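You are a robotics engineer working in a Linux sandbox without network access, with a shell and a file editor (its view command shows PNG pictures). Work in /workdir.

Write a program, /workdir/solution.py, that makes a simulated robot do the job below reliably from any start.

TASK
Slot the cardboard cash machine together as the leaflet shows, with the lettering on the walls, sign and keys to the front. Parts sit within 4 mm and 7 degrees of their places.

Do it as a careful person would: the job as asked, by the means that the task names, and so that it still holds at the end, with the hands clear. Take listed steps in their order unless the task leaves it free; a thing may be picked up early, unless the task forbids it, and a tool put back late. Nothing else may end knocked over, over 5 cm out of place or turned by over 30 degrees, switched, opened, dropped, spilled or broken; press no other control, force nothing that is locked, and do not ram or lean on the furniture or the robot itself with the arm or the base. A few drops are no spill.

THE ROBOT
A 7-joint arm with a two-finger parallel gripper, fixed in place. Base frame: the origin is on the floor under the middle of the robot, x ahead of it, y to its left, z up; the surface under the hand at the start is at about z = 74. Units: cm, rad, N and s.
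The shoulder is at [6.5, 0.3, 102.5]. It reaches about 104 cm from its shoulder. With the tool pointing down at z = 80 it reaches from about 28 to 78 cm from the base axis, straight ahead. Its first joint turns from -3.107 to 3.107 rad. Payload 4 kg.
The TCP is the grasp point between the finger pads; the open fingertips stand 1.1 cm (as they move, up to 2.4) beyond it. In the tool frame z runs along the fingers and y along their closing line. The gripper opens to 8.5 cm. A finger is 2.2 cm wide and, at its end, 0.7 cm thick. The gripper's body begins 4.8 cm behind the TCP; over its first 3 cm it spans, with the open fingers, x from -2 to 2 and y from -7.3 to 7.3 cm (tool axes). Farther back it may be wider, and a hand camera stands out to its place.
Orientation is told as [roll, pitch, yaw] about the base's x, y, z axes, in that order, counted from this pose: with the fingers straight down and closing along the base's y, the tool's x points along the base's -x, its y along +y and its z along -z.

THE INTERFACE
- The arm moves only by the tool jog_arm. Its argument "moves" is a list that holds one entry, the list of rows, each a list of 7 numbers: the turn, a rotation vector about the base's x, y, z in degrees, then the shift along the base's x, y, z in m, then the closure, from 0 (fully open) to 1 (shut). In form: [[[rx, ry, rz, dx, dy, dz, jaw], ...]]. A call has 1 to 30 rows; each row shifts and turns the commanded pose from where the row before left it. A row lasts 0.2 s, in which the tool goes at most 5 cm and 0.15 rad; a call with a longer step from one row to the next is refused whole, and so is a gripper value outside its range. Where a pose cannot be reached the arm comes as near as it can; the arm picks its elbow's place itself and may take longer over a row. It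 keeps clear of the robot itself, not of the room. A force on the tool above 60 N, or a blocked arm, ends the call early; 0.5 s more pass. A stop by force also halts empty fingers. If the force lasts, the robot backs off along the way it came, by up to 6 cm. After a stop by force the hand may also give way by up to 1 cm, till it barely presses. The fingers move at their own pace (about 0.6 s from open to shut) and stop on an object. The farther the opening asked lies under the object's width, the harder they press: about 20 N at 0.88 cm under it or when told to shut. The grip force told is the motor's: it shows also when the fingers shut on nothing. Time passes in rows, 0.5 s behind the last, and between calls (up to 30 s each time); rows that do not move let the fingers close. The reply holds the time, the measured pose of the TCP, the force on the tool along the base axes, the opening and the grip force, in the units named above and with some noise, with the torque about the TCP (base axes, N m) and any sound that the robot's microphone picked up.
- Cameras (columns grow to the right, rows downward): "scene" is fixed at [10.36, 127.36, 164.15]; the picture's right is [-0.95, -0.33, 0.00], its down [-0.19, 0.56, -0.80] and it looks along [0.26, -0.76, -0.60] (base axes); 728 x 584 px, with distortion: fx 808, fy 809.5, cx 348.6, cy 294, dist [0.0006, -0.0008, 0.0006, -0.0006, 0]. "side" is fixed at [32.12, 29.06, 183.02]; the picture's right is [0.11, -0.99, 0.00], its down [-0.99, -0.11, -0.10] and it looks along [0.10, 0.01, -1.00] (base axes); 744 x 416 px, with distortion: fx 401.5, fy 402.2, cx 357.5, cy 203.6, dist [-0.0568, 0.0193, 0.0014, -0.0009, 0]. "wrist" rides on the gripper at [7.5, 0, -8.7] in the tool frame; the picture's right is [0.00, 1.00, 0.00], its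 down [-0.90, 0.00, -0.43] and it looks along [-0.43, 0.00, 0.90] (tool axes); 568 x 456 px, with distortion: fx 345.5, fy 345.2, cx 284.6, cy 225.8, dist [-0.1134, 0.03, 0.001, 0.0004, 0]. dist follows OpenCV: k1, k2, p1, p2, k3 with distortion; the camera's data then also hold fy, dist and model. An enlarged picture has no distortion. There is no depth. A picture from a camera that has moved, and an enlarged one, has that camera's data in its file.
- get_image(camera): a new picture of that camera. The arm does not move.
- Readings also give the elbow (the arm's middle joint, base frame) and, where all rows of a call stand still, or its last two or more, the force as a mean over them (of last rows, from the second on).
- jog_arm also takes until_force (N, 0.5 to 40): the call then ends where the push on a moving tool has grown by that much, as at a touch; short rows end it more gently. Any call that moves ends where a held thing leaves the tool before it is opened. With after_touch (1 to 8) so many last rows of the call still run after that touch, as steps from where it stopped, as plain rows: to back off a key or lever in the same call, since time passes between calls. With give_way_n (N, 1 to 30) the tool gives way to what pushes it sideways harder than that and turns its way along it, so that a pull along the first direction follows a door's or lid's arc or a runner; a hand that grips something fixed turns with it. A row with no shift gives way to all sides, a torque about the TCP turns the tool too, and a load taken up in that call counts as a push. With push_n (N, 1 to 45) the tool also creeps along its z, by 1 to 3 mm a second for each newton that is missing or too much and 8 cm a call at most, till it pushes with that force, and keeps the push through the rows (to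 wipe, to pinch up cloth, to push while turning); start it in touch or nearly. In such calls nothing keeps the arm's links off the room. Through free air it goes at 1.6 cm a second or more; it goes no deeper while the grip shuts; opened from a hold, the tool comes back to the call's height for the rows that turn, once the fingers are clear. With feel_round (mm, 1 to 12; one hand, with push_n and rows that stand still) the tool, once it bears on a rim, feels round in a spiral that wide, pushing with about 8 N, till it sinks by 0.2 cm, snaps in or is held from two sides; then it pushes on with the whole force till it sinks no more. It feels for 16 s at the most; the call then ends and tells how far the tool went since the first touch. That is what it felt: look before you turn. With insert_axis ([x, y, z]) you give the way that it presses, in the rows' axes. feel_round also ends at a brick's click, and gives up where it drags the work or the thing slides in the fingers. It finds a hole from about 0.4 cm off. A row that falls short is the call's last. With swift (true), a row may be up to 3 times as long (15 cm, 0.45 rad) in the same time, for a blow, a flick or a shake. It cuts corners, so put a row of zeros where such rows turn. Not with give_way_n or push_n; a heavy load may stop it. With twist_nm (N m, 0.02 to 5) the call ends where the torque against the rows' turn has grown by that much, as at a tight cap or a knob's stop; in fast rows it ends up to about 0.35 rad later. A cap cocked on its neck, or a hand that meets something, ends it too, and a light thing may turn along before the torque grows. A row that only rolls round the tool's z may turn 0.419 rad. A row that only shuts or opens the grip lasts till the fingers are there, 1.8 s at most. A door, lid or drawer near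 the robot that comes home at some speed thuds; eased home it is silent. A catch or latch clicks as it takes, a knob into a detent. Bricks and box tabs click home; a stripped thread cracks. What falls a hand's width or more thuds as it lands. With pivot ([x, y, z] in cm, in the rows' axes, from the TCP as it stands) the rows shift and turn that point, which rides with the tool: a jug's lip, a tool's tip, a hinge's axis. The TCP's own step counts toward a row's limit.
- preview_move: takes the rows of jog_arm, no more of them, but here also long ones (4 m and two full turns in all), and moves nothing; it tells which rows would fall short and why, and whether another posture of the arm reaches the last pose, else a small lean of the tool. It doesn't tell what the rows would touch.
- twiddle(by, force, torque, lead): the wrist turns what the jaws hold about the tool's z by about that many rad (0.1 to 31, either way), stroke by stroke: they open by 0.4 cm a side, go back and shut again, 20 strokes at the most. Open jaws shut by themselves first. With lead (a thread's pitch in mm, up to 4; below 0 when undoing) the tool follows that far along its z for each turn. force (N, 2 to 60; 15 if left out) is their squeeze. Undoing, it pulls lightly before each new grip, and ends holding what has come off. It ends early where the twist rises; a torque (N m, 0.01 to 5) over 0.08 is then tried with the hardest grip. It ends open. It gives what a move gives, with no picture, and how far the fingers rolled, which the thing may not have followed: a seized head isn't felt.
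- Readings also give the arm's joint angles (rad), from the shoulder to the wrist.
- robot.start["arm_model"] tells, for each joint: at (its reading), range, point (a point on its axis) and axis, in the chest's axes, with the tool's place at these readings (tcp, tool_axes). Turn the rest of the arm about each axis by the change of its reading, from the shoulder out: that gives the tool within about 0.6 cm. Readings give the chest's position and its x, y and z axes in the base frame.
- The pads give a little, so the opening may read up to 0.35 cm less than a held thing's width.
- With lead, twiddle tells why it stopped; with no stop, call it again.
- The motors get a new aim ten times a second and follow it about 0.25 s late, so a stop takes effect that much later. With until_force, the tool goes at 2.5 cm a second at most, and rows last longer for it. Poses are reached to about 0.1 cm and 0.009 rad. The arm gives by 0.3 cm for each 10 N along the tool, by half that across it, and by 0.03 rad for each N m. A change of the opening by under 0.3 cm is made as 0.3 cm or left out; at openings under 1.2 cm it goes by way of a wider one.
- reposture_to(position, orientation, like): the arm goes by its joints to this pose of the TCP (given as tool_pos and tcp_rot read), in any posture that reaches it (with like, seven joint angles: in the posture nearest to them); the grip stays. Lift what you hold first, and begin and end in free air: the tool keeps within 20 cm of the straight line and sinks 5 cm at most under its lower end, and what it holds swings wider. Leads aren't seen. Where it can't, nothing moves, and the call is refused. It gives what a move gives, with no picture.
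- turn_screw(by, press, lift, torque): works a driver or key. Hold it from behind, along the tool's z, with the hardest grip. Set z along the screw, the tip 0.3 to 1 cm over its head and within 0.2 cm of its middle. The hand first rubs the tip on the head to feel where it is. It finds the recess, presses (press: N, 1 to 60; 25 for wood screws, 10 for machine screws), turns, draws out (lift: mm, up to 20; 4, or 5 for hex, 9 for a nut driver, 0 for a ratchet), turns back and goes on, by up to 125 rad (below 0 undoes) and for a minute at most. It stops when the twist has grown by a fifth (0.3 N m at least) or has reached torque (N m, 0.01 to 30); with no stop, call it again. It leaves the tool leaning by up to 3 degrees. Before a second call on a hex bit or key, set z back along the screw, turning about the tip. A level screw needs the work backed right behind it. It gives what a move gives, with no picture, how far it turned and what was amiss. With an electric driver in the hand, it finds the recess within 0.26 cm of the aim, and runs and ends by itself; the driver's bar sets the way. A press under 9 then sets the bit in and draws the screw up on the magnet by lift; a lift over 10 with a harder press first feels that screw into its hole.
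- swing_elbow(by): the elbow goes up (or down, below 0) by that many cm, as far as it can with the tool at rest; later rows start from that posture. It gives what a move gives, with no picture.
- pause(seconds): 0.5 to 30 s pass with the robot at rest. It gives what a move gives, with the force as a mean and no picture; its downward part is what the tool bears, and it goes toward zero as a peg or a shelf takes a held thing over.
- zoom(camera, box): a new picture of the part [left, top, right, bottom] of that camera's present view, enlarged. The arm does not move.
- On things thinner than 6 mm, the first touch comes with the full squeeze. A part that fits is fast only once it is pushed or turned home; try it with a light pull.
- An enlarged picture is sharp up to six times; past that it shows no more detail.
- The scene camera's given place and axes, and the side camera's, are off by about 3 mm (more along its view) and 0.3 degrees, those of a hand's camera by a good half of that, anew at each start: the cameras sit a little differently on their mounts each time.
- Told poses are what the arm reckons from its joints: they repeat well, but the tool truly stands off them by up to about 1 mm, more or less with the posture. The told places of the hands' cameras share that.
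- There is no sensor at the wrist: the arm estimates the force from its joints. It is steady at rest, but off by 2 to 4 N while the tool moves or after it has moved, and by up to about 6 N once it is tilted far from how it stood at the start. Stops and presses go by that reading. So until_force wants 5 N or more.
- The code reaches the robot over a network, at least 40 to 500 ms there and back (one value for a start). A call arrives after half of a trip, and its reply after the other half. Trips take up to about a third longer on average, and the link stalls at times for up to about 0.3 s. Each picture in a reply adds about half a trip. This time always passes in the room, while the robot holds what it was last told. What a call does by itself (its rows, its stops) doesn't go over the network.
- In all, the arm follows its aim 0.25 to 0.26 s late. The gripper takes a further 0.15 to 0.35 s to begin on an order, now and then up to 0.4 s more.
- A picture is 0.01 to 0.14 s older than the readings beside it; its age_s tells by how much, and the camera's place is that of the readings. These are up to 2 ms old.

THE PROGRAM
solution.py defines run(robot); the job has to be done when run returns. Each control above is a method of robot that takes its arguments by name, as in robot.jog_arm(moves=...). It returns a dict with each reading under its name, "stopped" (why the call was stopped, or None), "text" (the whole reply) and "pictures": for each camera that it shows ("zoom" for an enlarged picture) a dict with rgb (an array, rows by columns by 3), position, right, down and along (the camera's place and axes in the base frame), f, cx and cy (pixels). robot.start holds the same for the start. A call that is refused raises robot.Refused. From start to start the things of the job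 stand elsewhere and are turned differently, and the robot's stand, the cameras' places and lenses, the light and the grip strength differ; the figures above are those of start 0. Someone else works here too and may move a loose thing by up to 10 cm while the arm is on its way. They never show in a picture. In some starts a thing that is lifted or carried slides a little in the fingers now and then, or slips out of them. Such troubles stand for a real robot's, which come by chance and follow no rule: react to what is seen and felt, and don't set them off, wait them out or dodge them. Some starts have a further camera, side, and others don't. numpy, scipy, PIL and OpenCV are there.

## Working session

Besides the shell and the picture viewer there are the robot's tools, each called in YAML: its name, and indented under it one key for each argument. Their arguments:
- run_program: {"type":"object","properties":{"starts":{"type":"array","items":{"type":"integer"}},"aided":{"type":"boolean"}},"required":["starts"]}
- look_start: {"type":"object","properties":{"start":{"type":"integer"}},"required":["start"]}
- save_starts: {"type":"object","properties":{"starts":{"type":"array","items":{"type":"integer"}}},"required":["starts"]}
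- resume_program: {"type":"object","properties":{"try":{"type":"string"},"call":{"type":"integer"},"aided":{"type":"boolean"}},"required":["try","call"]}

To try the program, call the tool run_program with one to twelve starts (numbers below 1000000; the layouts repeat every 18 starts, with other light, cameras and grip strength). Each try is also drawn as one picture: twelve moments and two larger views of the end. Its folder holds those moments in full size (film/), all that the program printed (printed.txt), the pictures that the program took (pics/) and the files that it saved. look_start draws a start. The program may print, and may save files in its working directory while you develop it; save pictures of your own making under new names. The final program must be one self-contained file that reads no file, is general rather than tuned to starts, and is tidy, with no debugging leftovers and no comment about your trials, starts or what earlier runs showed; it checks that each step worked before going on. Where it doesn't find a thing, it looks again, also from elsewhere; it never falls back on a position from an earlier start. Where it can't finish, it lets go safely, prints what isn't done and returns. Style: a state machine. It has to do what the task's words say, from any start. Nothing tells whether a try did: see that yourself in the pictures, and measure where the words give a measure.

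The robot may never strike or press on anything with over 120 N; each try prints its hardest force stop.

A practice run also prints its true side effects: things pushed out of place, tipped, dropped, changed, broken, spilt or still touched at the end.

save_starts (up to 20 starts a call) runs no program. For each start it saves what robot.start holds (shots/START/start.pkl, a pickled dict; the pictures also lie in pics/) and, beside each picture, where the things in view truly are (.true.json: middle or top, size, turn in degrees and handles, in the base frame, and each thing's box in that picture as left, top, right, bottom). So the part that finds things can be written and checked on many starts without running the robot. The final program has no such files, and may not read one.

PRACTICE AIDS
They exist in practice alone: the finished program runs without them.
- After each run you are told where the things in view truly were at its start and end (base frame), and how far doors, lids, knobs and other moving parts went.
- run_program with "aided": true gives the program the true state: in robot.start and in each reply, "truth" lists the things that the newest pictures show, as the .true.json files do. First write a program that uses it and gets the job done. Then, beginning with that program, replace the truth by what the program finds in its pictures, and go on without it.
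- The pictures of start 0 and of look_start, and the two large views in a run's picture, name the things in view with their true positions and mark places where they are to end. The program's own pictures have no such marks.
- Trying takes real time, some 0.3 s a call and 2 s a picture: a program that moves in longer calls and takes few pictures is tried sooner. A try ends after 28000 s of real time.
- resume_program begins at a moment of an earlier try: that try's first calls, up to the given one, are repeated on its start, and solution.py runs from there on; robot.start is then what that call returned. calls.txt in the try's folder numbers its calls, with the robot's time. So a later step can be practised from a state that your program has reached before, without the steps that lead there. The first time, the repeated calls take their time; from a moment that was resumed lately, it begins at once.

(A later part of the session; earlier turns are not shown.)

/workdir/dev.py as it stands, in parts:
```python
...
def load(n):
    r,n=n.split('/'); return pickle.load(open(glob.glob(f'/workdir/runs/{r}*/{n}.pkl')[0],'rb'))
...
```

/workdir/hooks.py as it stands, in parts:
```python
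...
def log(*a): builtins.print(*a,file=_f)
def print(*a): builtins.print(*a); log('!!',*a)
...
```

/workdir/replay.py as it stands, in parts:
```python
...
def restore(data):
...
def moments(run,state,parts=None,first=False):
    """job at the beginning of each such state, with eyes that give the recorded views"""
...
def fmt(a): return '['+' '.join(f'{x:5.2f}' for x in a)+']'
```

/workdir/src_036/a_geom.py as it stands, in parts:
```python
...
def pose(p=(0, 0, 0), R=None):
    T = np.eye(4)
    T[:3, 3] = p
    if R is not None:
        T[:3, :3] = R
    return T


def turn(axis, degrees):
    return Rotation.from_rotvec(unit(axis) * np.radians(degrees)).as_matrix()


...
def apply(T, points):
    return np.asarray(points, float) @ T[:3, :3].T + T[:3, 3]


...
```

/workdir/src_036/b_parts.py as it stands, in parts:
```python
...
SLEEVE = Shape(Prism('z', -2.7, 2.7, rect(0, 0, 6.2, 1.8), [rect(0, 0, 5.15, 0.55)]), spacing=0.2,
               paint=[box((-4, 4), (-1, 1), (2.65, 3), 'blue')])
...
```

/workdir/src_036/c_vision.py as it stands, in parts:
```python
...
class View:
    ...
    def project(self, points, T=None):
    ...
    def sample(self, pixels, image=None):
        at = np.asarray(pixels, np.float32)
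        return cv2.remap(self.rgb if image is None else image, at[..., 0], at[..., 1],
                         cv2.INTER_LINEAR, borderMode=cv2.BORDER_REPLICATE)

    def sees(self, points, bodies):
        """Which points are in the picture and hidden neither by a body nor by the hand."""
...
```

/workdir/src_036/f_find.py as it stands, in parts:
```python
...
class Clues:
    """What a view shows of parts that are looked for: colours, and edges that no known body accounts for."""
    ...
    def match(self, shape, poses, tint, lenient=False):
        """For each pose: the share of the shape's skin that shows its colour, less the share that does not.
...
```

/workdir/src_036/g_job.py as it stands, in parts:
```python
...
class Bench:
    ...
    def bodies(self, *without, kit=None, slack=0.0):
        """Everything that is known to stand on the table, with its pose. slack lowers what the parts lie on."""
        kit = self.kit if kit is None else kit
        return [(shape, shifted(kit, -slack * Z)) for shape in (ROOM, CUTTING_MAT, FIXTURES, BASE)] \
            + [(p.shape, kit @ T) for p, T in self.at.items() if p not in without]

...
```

View /workdir/v/o.png

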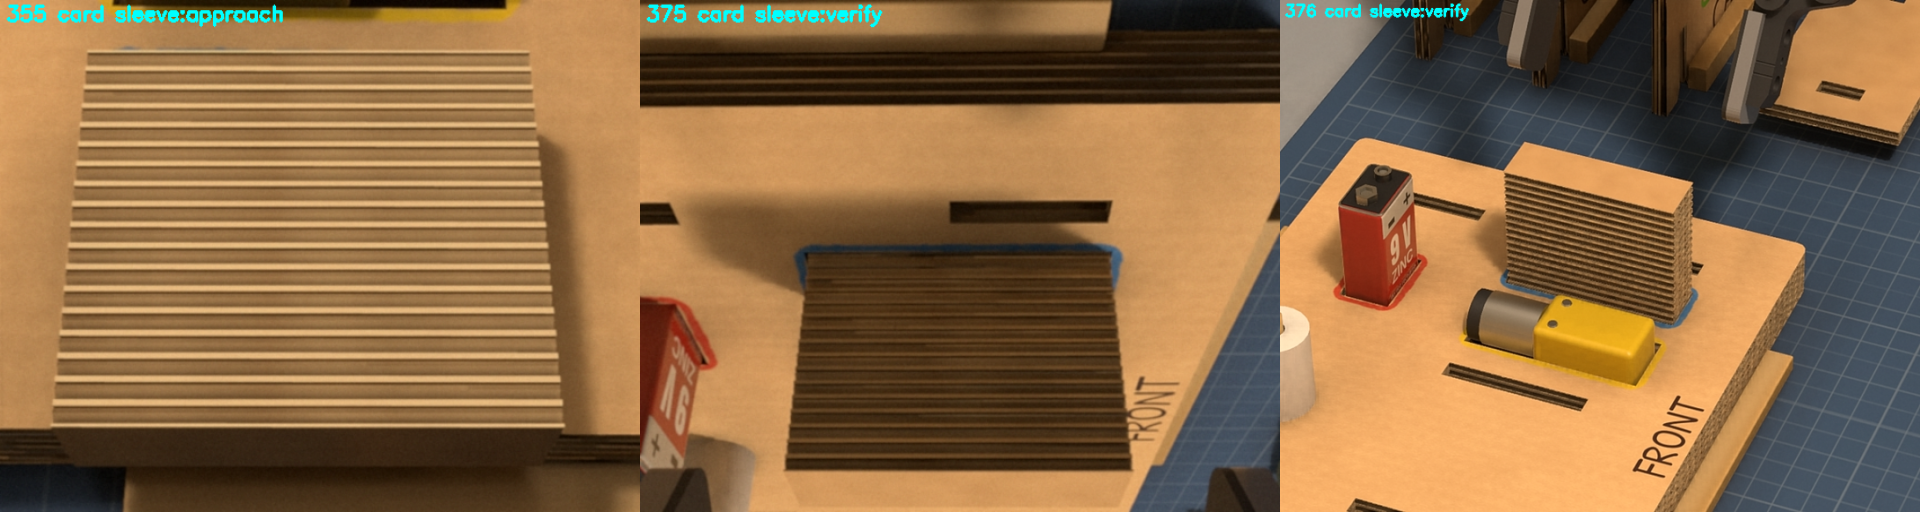

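```bash
cd /workdir; cat src/f_find.py; sed -n '/^class Prism/,/^class Group/p' src/a_geom.py | head -170
```

```text
# ----------------------------------------------------------------------------
# Finding things
# ----------------------------------------------------------------------------

def racked():
    """The kit as it is laid out on its mat, in its own frame."""
    return [(BASE, np.eye(4)), (CUTTING_MAT, np.eye(4)), *((p.shape, p.rack) for p in PARTS if p.rack is not None)]


def find_kit(view):
    """The kit's rough pose, from the blue mat with the brown base on it."""
    xs, ys = np.arange(-70.0, 130), np.arange(-130.0, 130)
    ground = np.stack([*np.meshgrid(xs, ys), np.full((len(ys), len(xs)), SURFACE + 1.5)], -1)
    pixels = view.project(ground)
    rgb = view.sample(pixels) + 8
    blue = np.log(rgb[..., 2] / rgb[..., 0])
    shown = view.shows(pixels)
    blue = (shown & (blue > np.mean(np.percentile(blue[shown], (80, 99.3))))).astype(np.float32)
    around = np.stack([*np.meshgrid(np.arange(-50.0, 51), np.arange(-50.0, 51)), np.zeros((101, 101))], -1)
    guesses = []
    for heading in range(0, 360, 3):
        p = around @ turn(Z, heading)

        def inside(shape, margin):
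            return ((p > shape.low - margin) & (p < shape.high + margin))[..., :2].all(-1)

        template = 3.0 * inside(CUTTING_MAT, 0) - 2.0 * inside(CUTTING_MAT, 8) - 4.0 * inside(BASE, 0)
        _, score, _, (i, j) = cv2.minMaxLoc(cv2.matchTemplate(blue, template.astype(np.float32), cv2.TM_CCORR))
        guesses.append((-score, xs[i + 50], ys[j + 50], heading))
    kit, fits = Group(racked()), []
    for _, x, y, heading in sorted(guesses)[:4]:
        guess = pose((x, y, SURFACE - TABLE), turn(Z, heading))
        rough = Fit(kit, guess, spread((1.5, 1.5, 0.2), (0.1, 0.1, 3)), [view], most=700)
        fits.append(Fit(kit, rough.T, spread(0.3, (0.2, 0.2, 0.4)), [view], most=700))
    return max(fits, key=lambda fit: fit.support)


# Ranges of log(red / green), log(blue / green) and log(brightness), counted from the mat's colour.
# Red has two sets of them: it turns toward orange in the light that card throws back.
COLOURS = {
    'red': ((0.52, 9), (-0.55, 0.25), (-1.3, 9), (0.62, 9), (-0.78, 0.25), (-1.3, 9)),
    'yellow': ((0.15, 0.55), (-9, -0.72), (-0.8, 9)),
    'green': ((-0.4, 0.14), (-9, -0.75), (-0.3, 9)),
    'mint': ((-0.05, 0.17), (-0.65, -0.3), (-0.9, 9)),
    'blue': ((-9, -0.1), (-0.1, 0.4), (0.0, 9)),
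    'teal': ((-0.06, 0.17), (-0.36, -0.13), (-0.6, 9)),
    'purple': ((0.25, 0.9), (0.1, 9), (-1.2, 9)),
    'orange': ((0.45, 1.1), (-1.1, -0.45), (-0.9, 9)),
    'card': ((0.22, 0.62), (-0.85, -0.36), (-1.3, 9)),
    'white': ((0.06, 0.33), (-0.38, -0.12), (-0.5, 9)),
    'grey': ((0.08, 0.42), (-0.42, -0.04), (-9, 9)),
}


def remembered(method):
    """Keep a method's results in the memory of its object."""
    def recall(self, key):
        if (method, key) not in self.memory:
            self.memory[method, key] = method(self, key)
        return self.memory[method, key]
    return recall


class Clues:
    """What a view shows of parts that are looked for: colours, and edges that no known body accounts for."""

    def __init__(self, view, kit, bodies):
        self.view, self.kit, self.bodies, self.memory = view, kit, bodies, {}
        logs = np.log(view.rgb + 8)
        tone = np.stack([logs[..., 0] - logs[..., 1], logs[..., 2] - logs[..., 1], logs.max(2)], -1)
        ground = apply(kit, grid(CUTTING_MAT.low, CUTTING_MAT.high, 1.0, MAT))
        pixels = view.project(ground)[view.sees(ground, bodies)]
        mat = view.sample(pixels[None], tone)[0] if len(pixels) else np.zeros((0, 3))
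        mat = mat[mat[:, 1] - mat[:, 0] > 0.15]
        self.tone = tone - np.float32(np.median(mat, 0) if len(mat) > 10 else (-0.14, 0.17, 4.8))
        self.per_cm = view.f[0] / norm(view.onto(view.size / 2, kit[2, 3] + MAT) - view.eye)

    @remembered
    def tint(self, colour):
        """How well each pixel goes with a colour, from -1 to 1. An overexposed one goes weakly with many."""
        ranges = np.float32(COLOURS[colour]).reshape(-1, 3, 2).transpose(0, 2, 1)
        clipped = np.float32(0.3) * (self.view.rgb > 247)
        fits, may_fit = (np.max([np.minimum(self.tone + c[..., [0, 2, 1]] - low, high - self.tone + c[..., 1:2]).min(2)
                                 for low, high in ranges], 0) / 0.04 for c in (0 * clipped, clipped))
        most = self.standing_out() if colour == 'white' else 1 - 1.5 * clipped[..., 1]
        return np.float32(np.maximum(fits, may_fit.clip(-1, 0.4)).clip(-1, most))

    @remembered
    def new_tint(self, colour):
        """The same, without what the known bodies explain. Beyond the mat, much looks like card."""
        def cover(points, value):
            cv2.fillConvexPoly(most, cv2.convexHull(self.view.project(points).clip(-9e3, 9e3).astype(np.int32)), value)

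        most = np.full_like(self.tint(colour), colour != 'card')
        around = apply(self.kit, grid(CUTTING_MAT.low - 2, CUTTING_MAT.high + 2, 1.0, MAT))
        cover(around[apply(inv(self.view.T), around)[:, 2] > 5], 1)
        for shape, T in self.bodies[2:]:
            for prism in (p for p in shape.prisms if p.colour == colour or (shape, colour) == (SIGN, 'red')):
                cover(apply(T, Shape(prism).corners), 0)
        return np.minimum(self.tint(colour), most)

    def standing_out(self):
        """How much brighter each pixel is than any long stretch of the picture that it lies in."""
        light = self.tone[..., 2].astype(np.float32)
        small = cv2.resize(light, None, fx=4 / self.per_cm, fy=4 / self.per_cm, interpolation=cv2.INTER_AREA)
        ground = np.full_like(small, -9)
        for a in np.radians(np.arange(0, 180, 15)):
            dx, dy = round(14 * np.cos(a)), round(14 * np.sin(a))
            line = cv2.line(np.zeros((29, 29), np.uint8), (14 - dx, 14 - dy), (14 + dx, 14 + dy), 1)
            ground = np.maximum(ground, cv2.morphologyEx(small, cv2.MORPH_OPEN, line))
        return ((light - cv2.resize(ground, light.shape[::-1]) - 0.05) / 0.08).clip(-0.1, 1)

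    @cached_property
    def new_edges(self):
        """The strength of unexplained edges in eight directions, at 8 pixels a centimetre."""
        scale = 8 / self.per_cm
        rgb = cv2.resize(self.view.rgb, None, fx=scale, fy=scale, interpolation=cv2.INTER_AREA)
        dx, dy = (cv2.Sobel(rgb, -1, k, 1 - k) / 4 / (rgb.mean(2, keepdims=True) + 60) for k in (1, 0))
        across = np.array([norm(dy * np.cos(a) - dx * np.sin(a), axis=2) for a in np.arange(8) * np.pi / 8])
        contrast = (across - 1.5 * np.roll(across, 4, 0) - 0.02).clip(0)
        unknown, points = np.ones(rgb.shape[:2], np.float32), Group(self.bodies[1:]).edges[:, 0]
        for pixel in self.view.project(points[self.view.sees(points, self.bodies)]) * scale:
            cv2.circle(unknown, pixel.astype(int).tolist(), 2, 0, -1)
        return (contrast / (contrast + 0.08) * unknown).astype(np.float16)

    @remembered
    def lines(self, slack):
        """The new edges, widened by so many pixels."""
        disc = cv2.getStructuringElement(cv2.MORPH_ELLIPSE, (2 * slack + 1,) * 2)
        wide = np.array([cv2.GaussianBlur(cv2.dilate(np.float32(e), disc), (0, 0), slack / 2) for e in self.new_edges])
        return np.float16(wide - 0.5 * wide.mean(0))

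    def match(self, shape, poses, tint, lenient=False):
        """For each pose: the share of the shape's skin that shows its colour, less the share that does not.

        lenient: what other bodies hide in the first pose does not count against it.
        """
        rows, colours = shape.skin
        chosen = thinned(np.flatnonzero(colours != 'any'), 160)
        (points, normals), colours = rows[chosen].transpose(1, 0, 2), colours[chosen]
        R, p = poses[:, :3, :3], poses[:, :3, 3]
        facing = (np.einsum('nij,ni->nj', R, unit(self.view.eye - p)) @ normals.T).clip(0)
        pixels = self.view.project(points @ R.transpose(0, 2, 1) + p[:, None])
        facing *= self.view.shows(pixels) * np.where(np.isin(colours, ('green', 'blue')), 3, 1)
        shown = np.zeros_like(facing)
        for colour in set(colours):
            shown[:, colours == colour] = self.view.sample(pixels[:, colours == colour], tint(colour))
        if lenient:
            shown = np.where(self.view.sees(apply(poses[0], points + 0.1 * normals), self.bodies), shown, shown.clip(0))
        return 4 * (shown * facing).mean(1)

    def outline(self, shape, poses, slack):
        """For each pose: how well new edges run along the shape's outline."""
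        p, along, n1, n2 = thinned(shape.edges, 499).transpose(1, 0, 2)
        to_eye = np.einsum('nij,ni->nj', poses[:, :3, :3], self.view.eye - poses[:, :3, 3])
        n, i = thinned(np.argwhere((to_eye @ n1.T) * (to_eye @ n2.T) < 0), 50 * len(poses)).T
        a, b = (self.view.project(np.einsum('nij,nj->ni', poses[n, :3, :3], q) + poses[n, :3, 3])
                for q in (p[i], p[i] + 0.1 * along[i]))
        lines, shown = self.lines(slack), self.view.shows(a)
        u, v = (a * shown[:, None] * 8 / self.per_cm).astype(int).clip(0, np.array(lines.shape[:0:-1]) - 1).T
        found = lines[np.rint(np.arctan2(*(b - a).T[::-1]) * 8 / np.pi).astype(int) % 8, v, u] * shown
        return np.bincount(n, found, len(poses)) / np.bincount(n, minlength=len(poses)).clip(1)


def grid(low, high, spacing, z):
    x, y = np.meshgrid(*(np.arange(low[i], high[i], spacing) for i in (0, 1)))
    return np.c_[x.ravel(), y.ravel(), np.full(x.size, z)]


ATTITUDES = [np.eye(3), turn(Y, 90), turn(X, 90), turn(Y, -90), turn(X, -90), turn(X, 180)]


class Relief:
    """The heights, in the kit's frame, on which a part can come to rest: the table, the mat and the bodies.

    What juts out high above the machine's sides is left out, since a part can lie under it.
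    """

    def __init__(self, kit, bodies):
        self.heights = np.full((640, 640), TABLE, np.float32)
        for shape, T in bodies:
            if shape is not ROOM:
                points = apply(inv(kit) @ T, np.vstack([shape.edges[:, 0], shape.skin[0][:, 0]]))
                points = points[(points[:, 2] < 5) | (np.abs(np.abs(points[:, 1]) - 9.6) > 0.75)]
                np.maximum.at(self.heights, self.cells(points), points[:, 2])
        self.heights = cv2.morphologyEx(self.heights, cv2.MORPH_CLOSE, np.ones((7, 7)))

    @staticmethod
    def cells(points):
        return tuple((4 * points[..., k] + 320).astype(int).clip(0, 639) for k in (0, 1))

    def under(self, points):
        return self.heights[self.cells(points)]

    def rest(self, shape, poses, tilts=()):
        """The poses lowered till the shape touches, and tilted by these angles where that lets it sink."""
        points = np.vstack([thinned(shape.edges[:, 0], 120), thinned(shape.skin[0][:, 0], 80)]) - shape.middle

        def lowered(R):
            arms = points @ R.transpose(0, 2, 1)
            needs = self.under(arms + poses[:, None, :3, 3]) - arms[..., 2]
            return arms, needs, needs.max(1)

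        poses = poses @ pose(shape.middle)
        arms, needs, poses[:, 2, 3] = lowered(poses[:, :3, :3])
        for angle in np.radians(tilts):
            bearing = (needs - poses[:, 2:3, 3] + angle * points.std()).clip(0)
            axes = unit(np.cross(np.einsum('nk,nki->ni', bearing, arms), Z))
            R = Rotation.from_rotvec(angle * axes).as_matrix() @ poses[:, :3, :3]
            tried = lowered(R)
            lower = tried[2] < poses[:, 2, 3]
            for old, new in zip((poses[:, :3, :3], arms, needs, poses[:, 2, 3]), (R, *tried)):
                old[lower] = new[lower]
        return poses @ pose(-shape.middle)


def spots(colour, height, clues, relief):
    """Places of the kit's frame that newly show a colour at a height above the relief, the likeliest first."""
    points = grid(CUTTING_MAT.low - 14, CUTTING_MAT.high + 14, 0.5, 0)
    points[:, 2] = relief.under(points) + height
    total, seen = np.zeros(len(points)), np.zeros(len(points))
    for c in clues:
        fits = c.new_tint(colour).clip(0)
        peak = cv2.GaussianBlur(fits, (0, 0), 0.6 * c.per_cm) - cv2.blur(fits, (int(14 * c.per_cm),) * 2)
        pixels = c.view.project(apply(c.kit, points))
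        shown = c.view.shows(pixels)
        total[shown] += peak[tuple(pixels[shown].astype(int).T[::-1])]
        seen += shown
    worth = total / (seen + 0.7)
    points, found = points[np.argsort(-worth)[:np.sum(worth > 0.06)]], []
    while len(points) and len(found) < 3:
        found.append(points[0])
        points = points[norm((points - points[0])[:, :2], axis=1) > 3]
    return found


def guesses(shape, attitude, spot, doubt, clues, relief):
    """Resting poses that best explain the clues, with the origin of the attitude within a doubt of a spot."""
    rng, kit = np.random.default_rng(0), clues[0].kit
    around = apply(kit, spot + doubt * np.array([X, -X, Y, -Y, 0 * Z]))
    clues = sorted(clues, key=lambda c: -c.view.sees(around, c.bodies).sum() - c.per_cm / 100)[:4]

    def scattered(poses, copies, shift, lean, twist):
        poses = np.repeat(poses, copies, 0)
        turns = rng.normal(size=(len(poses), 3)) * np.radians([lean, lean, twist])
        poses[:, :3, :3] = Rotation.from_rotvec(turns).as_matrix() @ poses[:, :3, :3]
        poses[:, :2, 3] += rng.normal(size=(len(poses), 2)) * shift
        return poses

    poses = np.array([pose(spot, turn(Z, heading)) @ attitude for heading in range(0, 360, 15)])
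    fine = 25 / norm(shape.high - shape.low)
    for copies, shift, lean, twist, tilts, slack, kept in (
            (round(45 * doubt), doubt, 3, 7, (25, 15, 8, 4), 5, 40), (20, 0.6, 6, 2 * fine, (8, 4, 2), 3, 16),
            (25, 0.25, 3, fine, (3, 1.5), 2, 10), (25, 0.1, 1.5, 0.4 * fine, (1,), 1, 3)):
        poses = relief.rest(shape, np.vstack([poses, scattered(poses, copies, shift, lean, twist)]), tilts)
        score = sum(c.match(shape, kit @ poses, c.new_tint).clip(0) + 2 * c.outline(shape, kit @ poses, slack)
                    for c in clues)
        order, best = np.argsort(-score), []
        while len(order) and len(best) < kept:
            best.append(order[0])
            order = order[norm((poses[order] - poses[order[0]]) * (4, 4, 4, 1), axis=(1, 2)) > 0.8]
        poses = poses[best]
    return list(zip(score[best], kit @ poses))


def likeness(shape, fit, clues):
    """How well a fitted shape agrees with the views, in its edges and in its colours: about 1 at best."""
    matches = sorted(c.match(shape, fit.T[None], c.tint, lenient=True)[0] for c in clues)
    return fit.support * np.interp(np.mean(matches[-2:]), (-0.3, 0.15, 1.5), (0, 0.9, 1.2))


def conviction(shape, fit, clues):
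    """The likeness, weighed with how much of the outline no other body accounts for."""
    outlines = sorted(c.outline(shape, fit.T[None], 1)[0] for c in clues)
    return 0.75 * likeness(shape, fit, clues) + 0.45 * np.mean(outlines[-2:]) + 0.015 * (fit.T[2, 2] > 0.9)


def search(shape, clues, sites):
    """For each attitude: fits of a shape that lies where its colours show, or near one of the sites."""
    bodies, views = clues[0].bodies, [c.view for c in clues]
    relief, obstacles = Relief(clues[0].kit, bodies), Obstacles(bodies)
    rows, colours = shape.skin
    for R in ATTITUDES:
        on_top = colours[rows[:, 1] @ R[2] > 0.5]
        colour = next(c for c in COLOURS if c in (colours if set(on_top) == {'any'} else on_top))
        patch = rows[colours == colour, 0] @ R.T
        attitude = pose(-np.r_[patch[:, :2].mean(0), 0], R)
        height = np.percentile(patch[:, 2], 70) - (shape.corners @ R.T)[:, 2].min()
        seeds = [(spot, max(0.9, 0.5 * norm(patch[:, :2].std(0)))) for spot in spots(colour, height, clues, relief)]
        found = [g for spot, doubt in seeds + [(site, 4.5) for site in sites]
                 for g in guesses(shape, attitude, spot, doubt, clues, relief)]
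        rough = (Fit(shape, T, spread(0.25, 6), views, bodies, 120) for _, T in sorted(found, key=lambda g: -g[0])[:3])
        fits = (Fit(shape, fit.T, spread(0.1, 3), views, bodies, 120) for fit in rough)
        yield [fit for fit in fits if obstacles.gap(shape, fit.T, 0.1) > -0.4]
class Prism:
    """An outline with holes, drawn out from lo to hi along the axis 'x', 'y' or 'z'.

    The outline's coordinates are the two other axes, in alphabetical order.
    rims: which of its two ends have edges that show.
    """

    def __init__(self, axis, lo, hi, outline, holes=(), colour='card', rims=(True, True)):
        k = 'xyz'.index(axis)
        self.axes = np.eye(3)[[i for i in range(3) if i != k] + [k]]
        self.lo, self.hi, self.colour, self.rims = lo, hi, colour, rims
        starts, ends, before = [], [], []
        for i, loop in enumerate([outline, *holes]):
            a = np.array(loop, float)
            if (cv2.contourArea(a.astype(np.float32), True) > 0) != (i == 0):
                a = a[::-1]
            starts.append(a)
            ends.append(np.roll(a, -1, 0))
            before.append(np.roll(a, 1, 0))
        self.a, self.b, before = np.vstack(starts), np.vstack(ends), np.vstack(before)
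        self.out = unit((self.b - self.a)[:, ::-1] * [1, -1])
        self.out_before = unit((self.a - before)[:, ::-1] * [1, -1])
        self.low, self.high = np.r_[self.a.min(0), lo], np.r_[self.a.max(0), hi]

    def lift(self, uv, w):
        return np.c_[uv, np.broadcast_to(w, len(uv))] @ self.axes

    def encloses(self, uv):
        u, v = uv[:, :1], uv[:, 1:2]
        (au, av), (bu, bv) = self.a.T, self.b.T
        crossing = ((av > v) != (bv > v)) & (u < au + (v - av) * (bu - au) / (bv - av + 1e-12))
        return crossing.sum(1) % 2 == 1

    def gaps(self, points):
        """The distance of each point from the solid, negative inside it."""
        p = points @ self.axes.T
        e = self.b - self.a
        d = p[:, None, :2] - self.a
        t = np.clip((d * e).sum(2) / (e * e).sum(1), 0, 1)
        side = norm(d - t[..., None] * e, axis=2).min(1) * np.where(self.encloses(p), -1, 1)
        cap = np.maximum(self.lo - p[:, 2], p[:, 2] - self.hi)
        return np.hypot(side.clip(0), cap.clip(0)) + np.minimum(np.maximum(side, cap), 0)

    def blocks(self, points, eye):
        """Whether the solid lies between each point and the eye."""
        p = points @ self.axes.T
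        d = self.axes @ eye - p
        d[np.abs(d) < 1e-9] = 1e-9
        t = np.sort([(self.low + 0.01 - p) / d, (self.high - 0.01 - p) / d], 0)
        t0, t1 = t[0].max(1).clip(0.04 / norm(d, axis=1)), t[1].min(1).clip(None, 1)
        hit = t0 < t1
        if hit.any():
            s = p[hit, :2] + t0[hit, None] * d[hit, :2]
            r = (t1 - t0)[hit, None] * d[hit, :2]
            e, g = self.b - self.a, self.a - s[:, None]
            det = r[:, :1] * e[:, 1] - r[:, 1:] * e[:, 0] + 1e-12
            along = (g[..., 0] * e[:, 1] - g[..., 1] * e[:, 0]) / det
            on = (g[..., 0] * r[:, 1:] - g[..., 1] * r[:, :1]) / det
            hit[hit] = self.encloses(s) | ((along > 0) & (along < 1) & (on > 0) & (on < 1)).any(1)
        return hit

    def edges(self, spacing):
        """Points on the convex edges, each with its direction and its two faces' normals."""
        rows = []
        up = self.axes[2]
        a0, a1 = self.lift(self.a, self.lo), self.lift(self.a, self.hi)
        run, out = self.lift(self.b - self.a, 0), self.lift(self.out, 0)
        before = self.lift(self.out_before, 0)
        for i in range(len(self.a)):
            lines = list(compress([(a0[i], run[i], -up, out[i]), (a1[i], run[i], up, out[i])], self.rims))
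            if before[i] @ run[i] < 0:
                lines.append((a0[i], a1[i] - a0[i], before[i], out[i]))
            for start, d, n1, n2 in lines:
                n = max(1, round(norm(d) / spacing))
                rows += [(start + d * (j + 0.5) / n, unit(d), n1, n2) for j in range(n)]
        return np.array(rows)

    def skin(self, spacing):
        """Points on the faces, each with its normal."""
        n = np.maximum(2, np.round((self.high - self.low) / spacing)).astype(int)
        u, v, w = (self.low[i] + (np.arange(n[i]) + 0.5) / n[i] * (self.high - self.low)[i]
                   for i in range(3))
        uv = np.stack(np.meshgrid(u, v), -1).reshape(-1, 2)
        uv = uv[self.encloses(uv)]
        rows = [(p, s * self.axes[2]) for h, s in ((self.lo, -1), (self.hi, 1))
                for p in self.lift(uv, h)]
        ends = np.cumsum(norm(self.b - self.a, axis=1))
        for s in np.arange(spacing / 2, ends[-1], spacing):
            i = np.searchsorted(ends, s)
            at = self.b[i] - unit(self.b[i] - self.a[i]) * (ends[i] - s)
            rows += [(np.r_[at, h] @ self.axes, np.r_[self.out[i], 0] @ self.axes) for h in w]
        return np.array(rows)


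def box(x, y, z, colour='card'):
    return Prism('z', z[0], z[1], rect(np.mean(x), np.mean(y), np.ptp(x), np.ptp(y)), colour=colour)


def soft_box(middle, size, radius, colour):
    """The three prisms that make up a box with rounded edges."""
    return [Prism(axis, middle[k] - size[k] / 2 + radius, middle[k] + size[k] / 2 - radius,
                  rounded(*np.delete(middle, k), *np.delete(size, k), radius), colour=colour, rims=(False, False))
            for k, axis in enumerate('xyz')]


class Shape:
    """A rigid body made of prisms. Each prism in `paint` colours the surface within it."""

    def __init__(self, *prisms, spacing=0.3, paint=()):
        self.prisms, self.spacing, self.paint = prisms, spacing, paint
        self.corners = np.vstack([p.lift(p.a, h) for p in prisms for h in (p.lo, p.hi)])
        self.low, self.high = self.corners.min(0), self.corners.max(0)

    @cached_property
    def edges(self):
        return np.vstack([self.exposed(p, p.edges(self.spacing)) for p in self.prisms])

    @cached_property
    def skin(self):
        """Points on the surface with their normals, and the names of their colours."""
        skins = [self.exposed(p, p.skin(2 * self.spacing)) for p in self.prisms]
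        rows = np.vstack(skins)
        colours = np.array([p.colour for p, s in zip(self.prisms, skins) for _ in s], object)
        for patch in self.paint:
            colours[patch.gaps(rows[:, 0]) < 0] = patch.colour
        return rows, colours

    @cached_property
    def middle(self):
        return self.skin[0][:, 0].mean(0)

    def foot(self, T):
        """The point under the origin that is level with the underside at the pose T, in the body's frame."""
        return T[2, :3] * (self.corners @ T[2, :3]).min()

    def exposed(self, prism, rows):
        for other in self.prisms:
            if other is not prism:
                rows = rows[other.gaps(rows[:, 0]) > -0.01]
        return rows

    def gaps(self, T, points, within=2.0):
        """The points' distances from the body at the pose T, told up to a limit."""
        p = apply(inv(T), points)
        gap = np.full(len(p), within, float)
        close = np.flatnonzero(((p > self.low - within) & (p < self.high + within)).all(1))
        for prism in self.prisms if len(close) else ():
            q = p[close] @ prism.axes.T
            near = close[((q > prism.low - within) & (q < prism.high + within)).all(1)]
            if len(near):
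                gap[near] = np.minimum(gap[near], prism.gaps(p[near]))
        return gap

    def blocks(self, T, points, eye):
        back = inv(T)
        p, eye = apply(back, points), apply(back, eye)
        lowest, highest = np.minimum(p.min(0), eye), np.maximum(p.max(0), eye)
        if (lowest > self.high).any() or (highest < self.low).any():
            return np.zeros(len(p), bool)
        return np.any([prism.blocks(p, eye) for prism in self.prisms], 0)


class Group:
```

```bash
cd /workdir; cat > t70.py <<'E'
from replay import *
import sys
F=pose(R=turn(X,180))
for run in sys.argv[1:]:
  for d in sorted(glob.glob('runs/'+run)):
    r=os.path.basename(d)
    if not os.path.exists(d+'/log.pkl'): continue
    L=pickle.load(open(d+'/log.pkl','rb')); S=L['states']
    for st in ('scan','approach','verify'):
        for j in moments(r,st,['card sleeve']):
            b,part=j.bench,j.part
            nxt=restore([s for s in S if s[0]>j.call][0][2]).bench
            at=nxt.at.get(part, b.at.get(part))
            if at is None: continue
            T=b.kit@at; bodies=b.bodies(part)
            views=j.views[:1] if st=='approach' else j.views[:5]
            cl=[Clues(v,b.kit,bodies) for v in views]
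            m=np.array([c.match(part.shape,np.array([T,T@F]),c.tint,True) for c in cl])
            print(r,st,j.call,'up%.1f'%at[2,2],fmt(m[:,0]-m[:,1]),flush=True)
E
export OMP_NUM_THREADS=1; timeout 500 python t70.py '036*' '034*' 2>&1 | cut -c1-150
```

```text
036_start148 approach 93 up1.0 [ 0.30]
036_start148 verify 113 up1.0 [ 0.13  0.12]
036_start149 approach 165 up1.0 [-0.04]
036_start149 verify 185 up1.0 [ 0.00 -0.04]
036_start150 approach 135 up1.0 [ 0.29]
036_start150 verify 155 up1.0 [-0.03  0.14]
036_start151 approach 92 up1.0 [ 0.07]
036_start151 verify 120 up1.0 [-0.01  0.09]
036_start152 approach 128 up1.0 [ 0.25]
036_start152 verify 165 up1.0 [-0.06 -0.07]
036_start153 approach 93 up1.0 [ 0.12]
036_start153 verify 111 up1.0 [ 0.16  0.31]
036_start154 approach 93 up1.0 [ 0.07]
036_start154 verify 113 up1.0 [ 0.34  0.33]
036_start155 approach 90 up1.0 [ 0.39]
036_start155 verify 110 up1.0 [ 0.04  0.03]
036_start156 approach 126 up1.0 [ 0.08]
036_start156 verify 154 up1.0 [ 0.41  0.33]
036_start157 scan 108 up-0.3 [ 0.05 -0.22  0.06  0.09 -0.23]
036_start157 scan 140 up-0.3 [ 0.07 -0.25  0.08  0.08 -0.21]
036_start157 scan 195 up-0.3 [ 0.31  0.54  0.21  0.08  0.54]
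036_start157 scan 242 up-0.6 [ 0.07 -0.36  0.13  0.02 -0.38]
036_start157 scan 289 up0.0 [-0.16 -0.31  0.04 -0.01 -0.36]
036_start157 scan 331 up0.0 [-0.07  0.25  0.08  0.11  0.22]
036_start157 approach 93 up1.0 [ 0.16]
036_start157 approach 130 up-0.3 [-0.15]
036_start157 approach 161 up-0.3 [-0.11]
036_start157 approach 216 up-0.3 [-0.20]
036_start157 approach 263 up-0.6 [-0.02]
036_start157 approach 284 up1.0 [-0.47]
036_start157 approach 310 up0.0 [-0.48]
036_start157 approach 352 up0.0 [-0.22]
036_start157 verify 192 up1.0 [-0.57 -0.21]
036_start157 verify 239 up1.0 [-0.55 -0.08]
036_start157 verify 328 up1.0 [-0.52 -0.18]
036_start157 verify 374 up1.0 [-0.13 -0.20]
036_start158 approach 143 up1.0 [ 0.07]
036_start158 verify 163 up1.0 [ 0.43  0.03]
036_start159 approach 94 up1.0 [ 0.23]
036_start159 verify 112 up1.0 [ 0.01  0.09]
034_start124 approach 94 up1.0 [ 0.37]
034_start124 verify 114 up1.0 [ 0.11  0.07]
034_start125 approach 95 up1.0 [-0.04]
034_start125 verify 115 up1.0 [-0.02 -0.02]
034_start126 approach 90 up1.0 [ 0.35]
034_start126 verify 108 up1.0 [ 0.00  0.01]
034_start127 approach 137 up1.0 [ 0.40]
034_start127 verify 157 up1.0 [ 0.09  0.11]
034_start128 approach 90 up1.0 [ 0.15]
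034_start128 verify 110 up1.0 [ 0.10  0.14]
034_start129 approach 92 up1.0 [ 0.41]
034_start129 verify 110 up1.0 [ 0.03  0.04]
034_start130 approach 97 up1.0 [ 0.31]
034_start130 verify 118 up1.0 [ 0.07  0.13]
034_start131 approach 93 up1.0 [-0.04]
034_start131 approach 127 up1.0 [ 0.14]
034_start131 verify 113 up1.0 [ 0.14 -0.01]
034_start131 verify 145 up1.0 [ 0.07  0.01]
034_start132 approach 92 up1.0 [ 0.28]
034_start132 verify 111 up1.0 [ 0.05  0.22]
034_start133 approach 91 up1.0 [ 0.10]
034_start133 verify 110 up1.0 [ 0.10 -0.10]
034_start134 approach 96 up1.0 [ 0.38]
034_start134 verify 118 up1.0 [-0.01 -0.00]
034_start135 approach 90 up1.0 [ 0.12]
034_start135 verify 112 up1.0 [ 0.06  0.21]
```

```bash
cd /workdir; sed -n '/^class View/,/^class Edges/p' src/c_vision.py; python - <<'E'
import re
s=open('t70.py').read()
s=s.replace("""            m=np.array([c.match(part.shape,np.array([T,T@F]),c.tint,True) for c in cl])
            print(r,st,j.call,'up%.1f'%at[2,2],fmt(m[:,0]-m[:,1]),flush=True)""","""            pts=np.array([(x,y,z) for x in np.linspace(-2.4,2.4,7) for y in (-0.6,0.6) for z in (-2.8,2.8)]); P=apply(T,pts); out=[]
            for c in cl:
                seen=c.view.sees(P,[*bodies,(SLEEVE,T)]); t=c.view.sample(c.view.project(P)[None],c.tone)[0]; bl=t[:,1]-t[:,0]
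                out.append(' '.join(f'{"+" if e>0 else "-"}{k.sum()}:{np.median(bl[k]):.2f}' for e in (1,-1) for k in [seen&(pts[:,2]*e>0)] if k.any()))
            print(r,st,j.call,'up%.1f'%at[2,2],' | '.join(out),flush=True)""")
open('t71.py','w').write(s)
E
export OMP_NUM_THREADS=1; timeout 500 python t71.py '036*' '034*' '033*' 2>&1 | cut -c1-150
```

```text
class View:
    """A picture with its camera. `mount` corrects the camera's told pose."""

    def __init__(self, picture, mount=None, hand=()):
        axes = np.array([picture[k] for k in ('right', 'down', 'along')], float).T
        self.told = pose(picture['position'], Rotation.from_matrix(axes).as_matrix())
        self.T = self.told if mount is None else self.told @ mount
        self.f = np.array([picture['f'], picture.get('fy', picture['f'])])
        self.centre = np.array([picture['cx'], picture['cy']])
        self.dist = picture.get('dist')
        self.rgb = cv2.GaussianBlur(np.asarray(picture['rgb'], np.float32), (0, 0), 0.7)
        self.size = np.array(self.rgb.shape[1::-1])
        self.hand = list(hand)

    @property
    def eye(self):
        return self.T[:3, 3]

    def project(self, points, T=None):
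        p = apply(inv(self.T if T is None else T), points)
        xy = p[..., :2] / np.maximum(p[..., 2:], 1e-3)
        if self.dist is not None:
            k1, k2, p1, p2 = self.dist[:4]
            x, y = xy[..., 0], xy[..., 1]
            r2 = np.minimum(x * x + y * y, 2.0)
            xy = xy * (1 + k1 * r2 + k2 * r2 * r2)[..., None] + np.stack(
                [2 * p1 * x * y + p2 * (r2 + 2 * x * x), p1 * (r2 + 2 * y * y) + 2 * p2 * x * y], -1)
        return xy * self.f + self.centre

    def onto(self, pixels, height):
        """The points at this height that the pixels show."""
        xy = (np.reshape(pixels, (-1, 2)) - self.centre) / self.f
        if self.dist is not None:
            xy = cv2.undistortPoints(xy[:, None], np.eye(3), np.array(self.dist, float))[:, 0]
        rays = np.c_[xy, np.ones(len(xy))] @ self.T[:3, :3].T
        return self.eye + rays * ((height - self.eye[2]) / rays[:, 2:])

    def shows(self, pixels, margin=3):
        return ((pixels > margin) & (pixels < self.size - 1 - margin)).all(-1)

    def sample(self, pixels, image=None):
        at = np.asarray(pixels, np.float32)
        return cv2.remap(self.rgb if image is None else image, at[..., 0], at[..., 1],
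                         cv2.INTER_LINEAR, borderMode=cv2.BORDER_REPLICATE)

    def sees(self, points, bodies):
        """Which points are in the picture and hidden neither by a body nor by the hand."""
        seen = self.shows(self.project(points))
        for shape, T in [*bodies, *self.hand]:
            if seen.any():
                seen[seen] = ~shape.blocks(T, points[seen], self.eye)
        return seen


class Edges:
036_start148 approach 93 up1.0 +14:0.25
036_start148 verify 113 up1.0 +14:0.26 | +9:0.29
036_start149 approach 165 up1.0 +14:0.21
036_start149 verify 185 up1.0 +14:0.18 | +8:0.28
036_start150 approach 135 up1.0 +14:0.20
036_start150 verify 155 up1.0 +14:0.18 | +9:0.26
036_start151 approach 92 up1.0 +14:0.24
036_start151 verify 120 up1.0 +14:0.19 | +14:0.17
036_start152 approach 128 up1.0 +14:0.22
036_start152 verify 165 up1.0 +14:0.19 | +11:0.17
036_start153 approach 93 up1.0 +14:0.27
036_start153 verify 111 up1.0 +14:0.28 | +9:0.17
036_start154 approach 93 up1.0 +14:0.25
036_start154 verify 113 up1.0 +14:0.23 | +14:0.21
036_start155 approach 90 up1.0 +14:0.25
036_start155 verify 110 up1.0 +14:0.22 | +11:0.24
036_start156 approach 126 up1.0 +14:0.28
036_start156 verify 154 up1.0 +14:0.27 | +14:0.25
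036_start157 scan 108 up-0.3 +7:-0.83 -14:-0.41 | -14:0.18 | -14:-0.37 | -14:-0.21 | -14:0.19
036_start157 scan 140 up-0.3 +7:-0.81 -14:-0.40 | -14:0.19 | -14:-0.31 | -14:-0.07 | -14:0.18
036_start157 scan 195 up-0.3 -14:-1.11 | -14:-1.21 | -14:-1.06 | +7:-1.10 -14:-0.89 | -14:-1.20
036_start157 scan 242 up-0.6 -14:-0.49 | -14:0.17 | -14:-0.09 | -14:0.06 | -14:0.17
036_start157 scan 289 up0.0 +14:-0.80 -7:-0.55 | -14:0.24 | +5:-0.69 -14:-0.40 | +7:-0.69 -14:-0.49 | -14:0.24
036_start157 scan 331 up0.0 +14:-1.24 -7:-0.93 | -14:0.08 | +7:-0.72 -14:-0.95 | -14:-0.66 | -14:0.09
036_start157 approach 93 up1.0 +14:0.27
036_start157 approach 130 up-0.3 +14:-0.65
036_start157 approach 161 up-0.3 +14:-0.87
036_start157 approach 216 up-0.3 +14:-0.07
036_start157 approach 263 up-0.6 +7:-0.96 -7:-1.05
036_start157 approach 284 up1.0 +14:-0.85
036_start157 approach 310 up0.0 +14:-1.18
036_start157 approach 352 up0.0 +14:-1.19
036_start157 verify 192 up1.0 +14:-1.16 | +13:-0.68
036_start157 verify 239 up1.0 +14:-0.91 | +14:-0.57
036_start157 verify 328 up1.0 +14:-0.97 | +14:-1.21
036_start157 verify 374 up1.0 +14:-1.11 | +14:-1.21
036_start158 approach 143 up1.0 +14:0.22
036_start158 verify 163 up1.0 +14:0.26 | +10:0.19
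036_start159 approach 94 up1.0 +14:0.20
036_start159 verify 112 up1.0 +14:0.22 | +9:0.22
034_start124 approach 94 up1.0 +14:0.26
034_start124 verify 114 up1.0 +14:0.25 | +12:0.21
034_start125 approach 95 up1.0 +14:0.25
034_start125 verify 115 up1.0 +14:0.28 | +11:0.20
034_start126 approach 90 up1.0 +14:0.23
034_start126 verify 108 up1.0 +14:0.24 | +9:0.20
034_start127 approach 137 up1.0 +14:0.23
034_start127 verify 157 up1.0 +14:0.22 | +12:0.21
034_start128 approach 90 up1.0 +14:0.25
034_start128 verify 110 up1.0 +14:0.21 | 
034_start129 approach 92 up1.0 +14:0.29
034_start129 verify 110 up1.0 +14:0.24 | +11:0.19
034_start130 approach 97 up1.0 +14:0.25
034_start130 verify 118 up1.0 +14:0.21 | +8:0.20
034_start131 approach 93 up1.0 +14:0.24
034_start131 approach 127 up1.0 +14:0.19
034_start131 verify 113 up1.0 +14:0.22 | +11:0.20
034_start131 verify 145 up1.0 +14:0.21 | +8:0.21
034_start132 approach 92 up1.0 +14:0.20
034_start132 verify 111 up1.0 +14:0.19 | +9:0.30
034_start133 approach 91 up1.0 +14:0.26
034_start133 verify 110 up1.0 +14:0.19 | +11:0.16
034_start134 approach 96 up1.0 +14:0.21
034_start134 verify 118 up1.0 +14:0.21 | +9:0.26
034_start135 approach 90 up1.0 +14:0.26
034_start135 verify 112 up1.0 +14:0.25 | +7:0.26
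033_start112 approach 92 up1.0 +14:0.27
033_start112 verify 110 up1.0 +14:0.25 | +11:0.15
033_start114 approach 92 up1.0 +14:0.19
033_start114 verify 113 up1.0 +14:0.22 | +9:0.23
033_start115 approach 93 up1.0 +14:0.25
033_start115 verify 112 up1.0 +14:0.19 | 
033_start116 approach 99 up1.0 +14:0.24
033_start116 verify 118 up1.0 +14:0.19 | +8:0.23
033_start117 approach 92 up1.0 +14:0.26
033_start117 verify 113 up1.0 +14:0.27 | +8:0.27
033_start118 approach 92 up1.0 +14:0.28
033_start118 verify 112 up1.0 +14:0.25 | +14:0.20
033_start119 approach 89 up1.0 +14:0.27
033_start119 verify 107 up1.0 +14:0.23 | +14:0.26
033_start120 approach 120 up1.0 +14:0.28
033_start120 verify 141 up1.0 +14:0.26 | +13:0.20
033_start121 approach 217 up1.0 +14:0.26
033_start121 verify 237 up1.0 +14:0.21 | +7:0.30
033_start122 approach 105 up1.0 +14:0.22
033_start122 verify 131 up1.0 +14:0.27 | 
033_start123 approach 101 up1.0 +14:0.25
033_start123 verify 119 up1.0 +14:0.19 | +12:0.21
```

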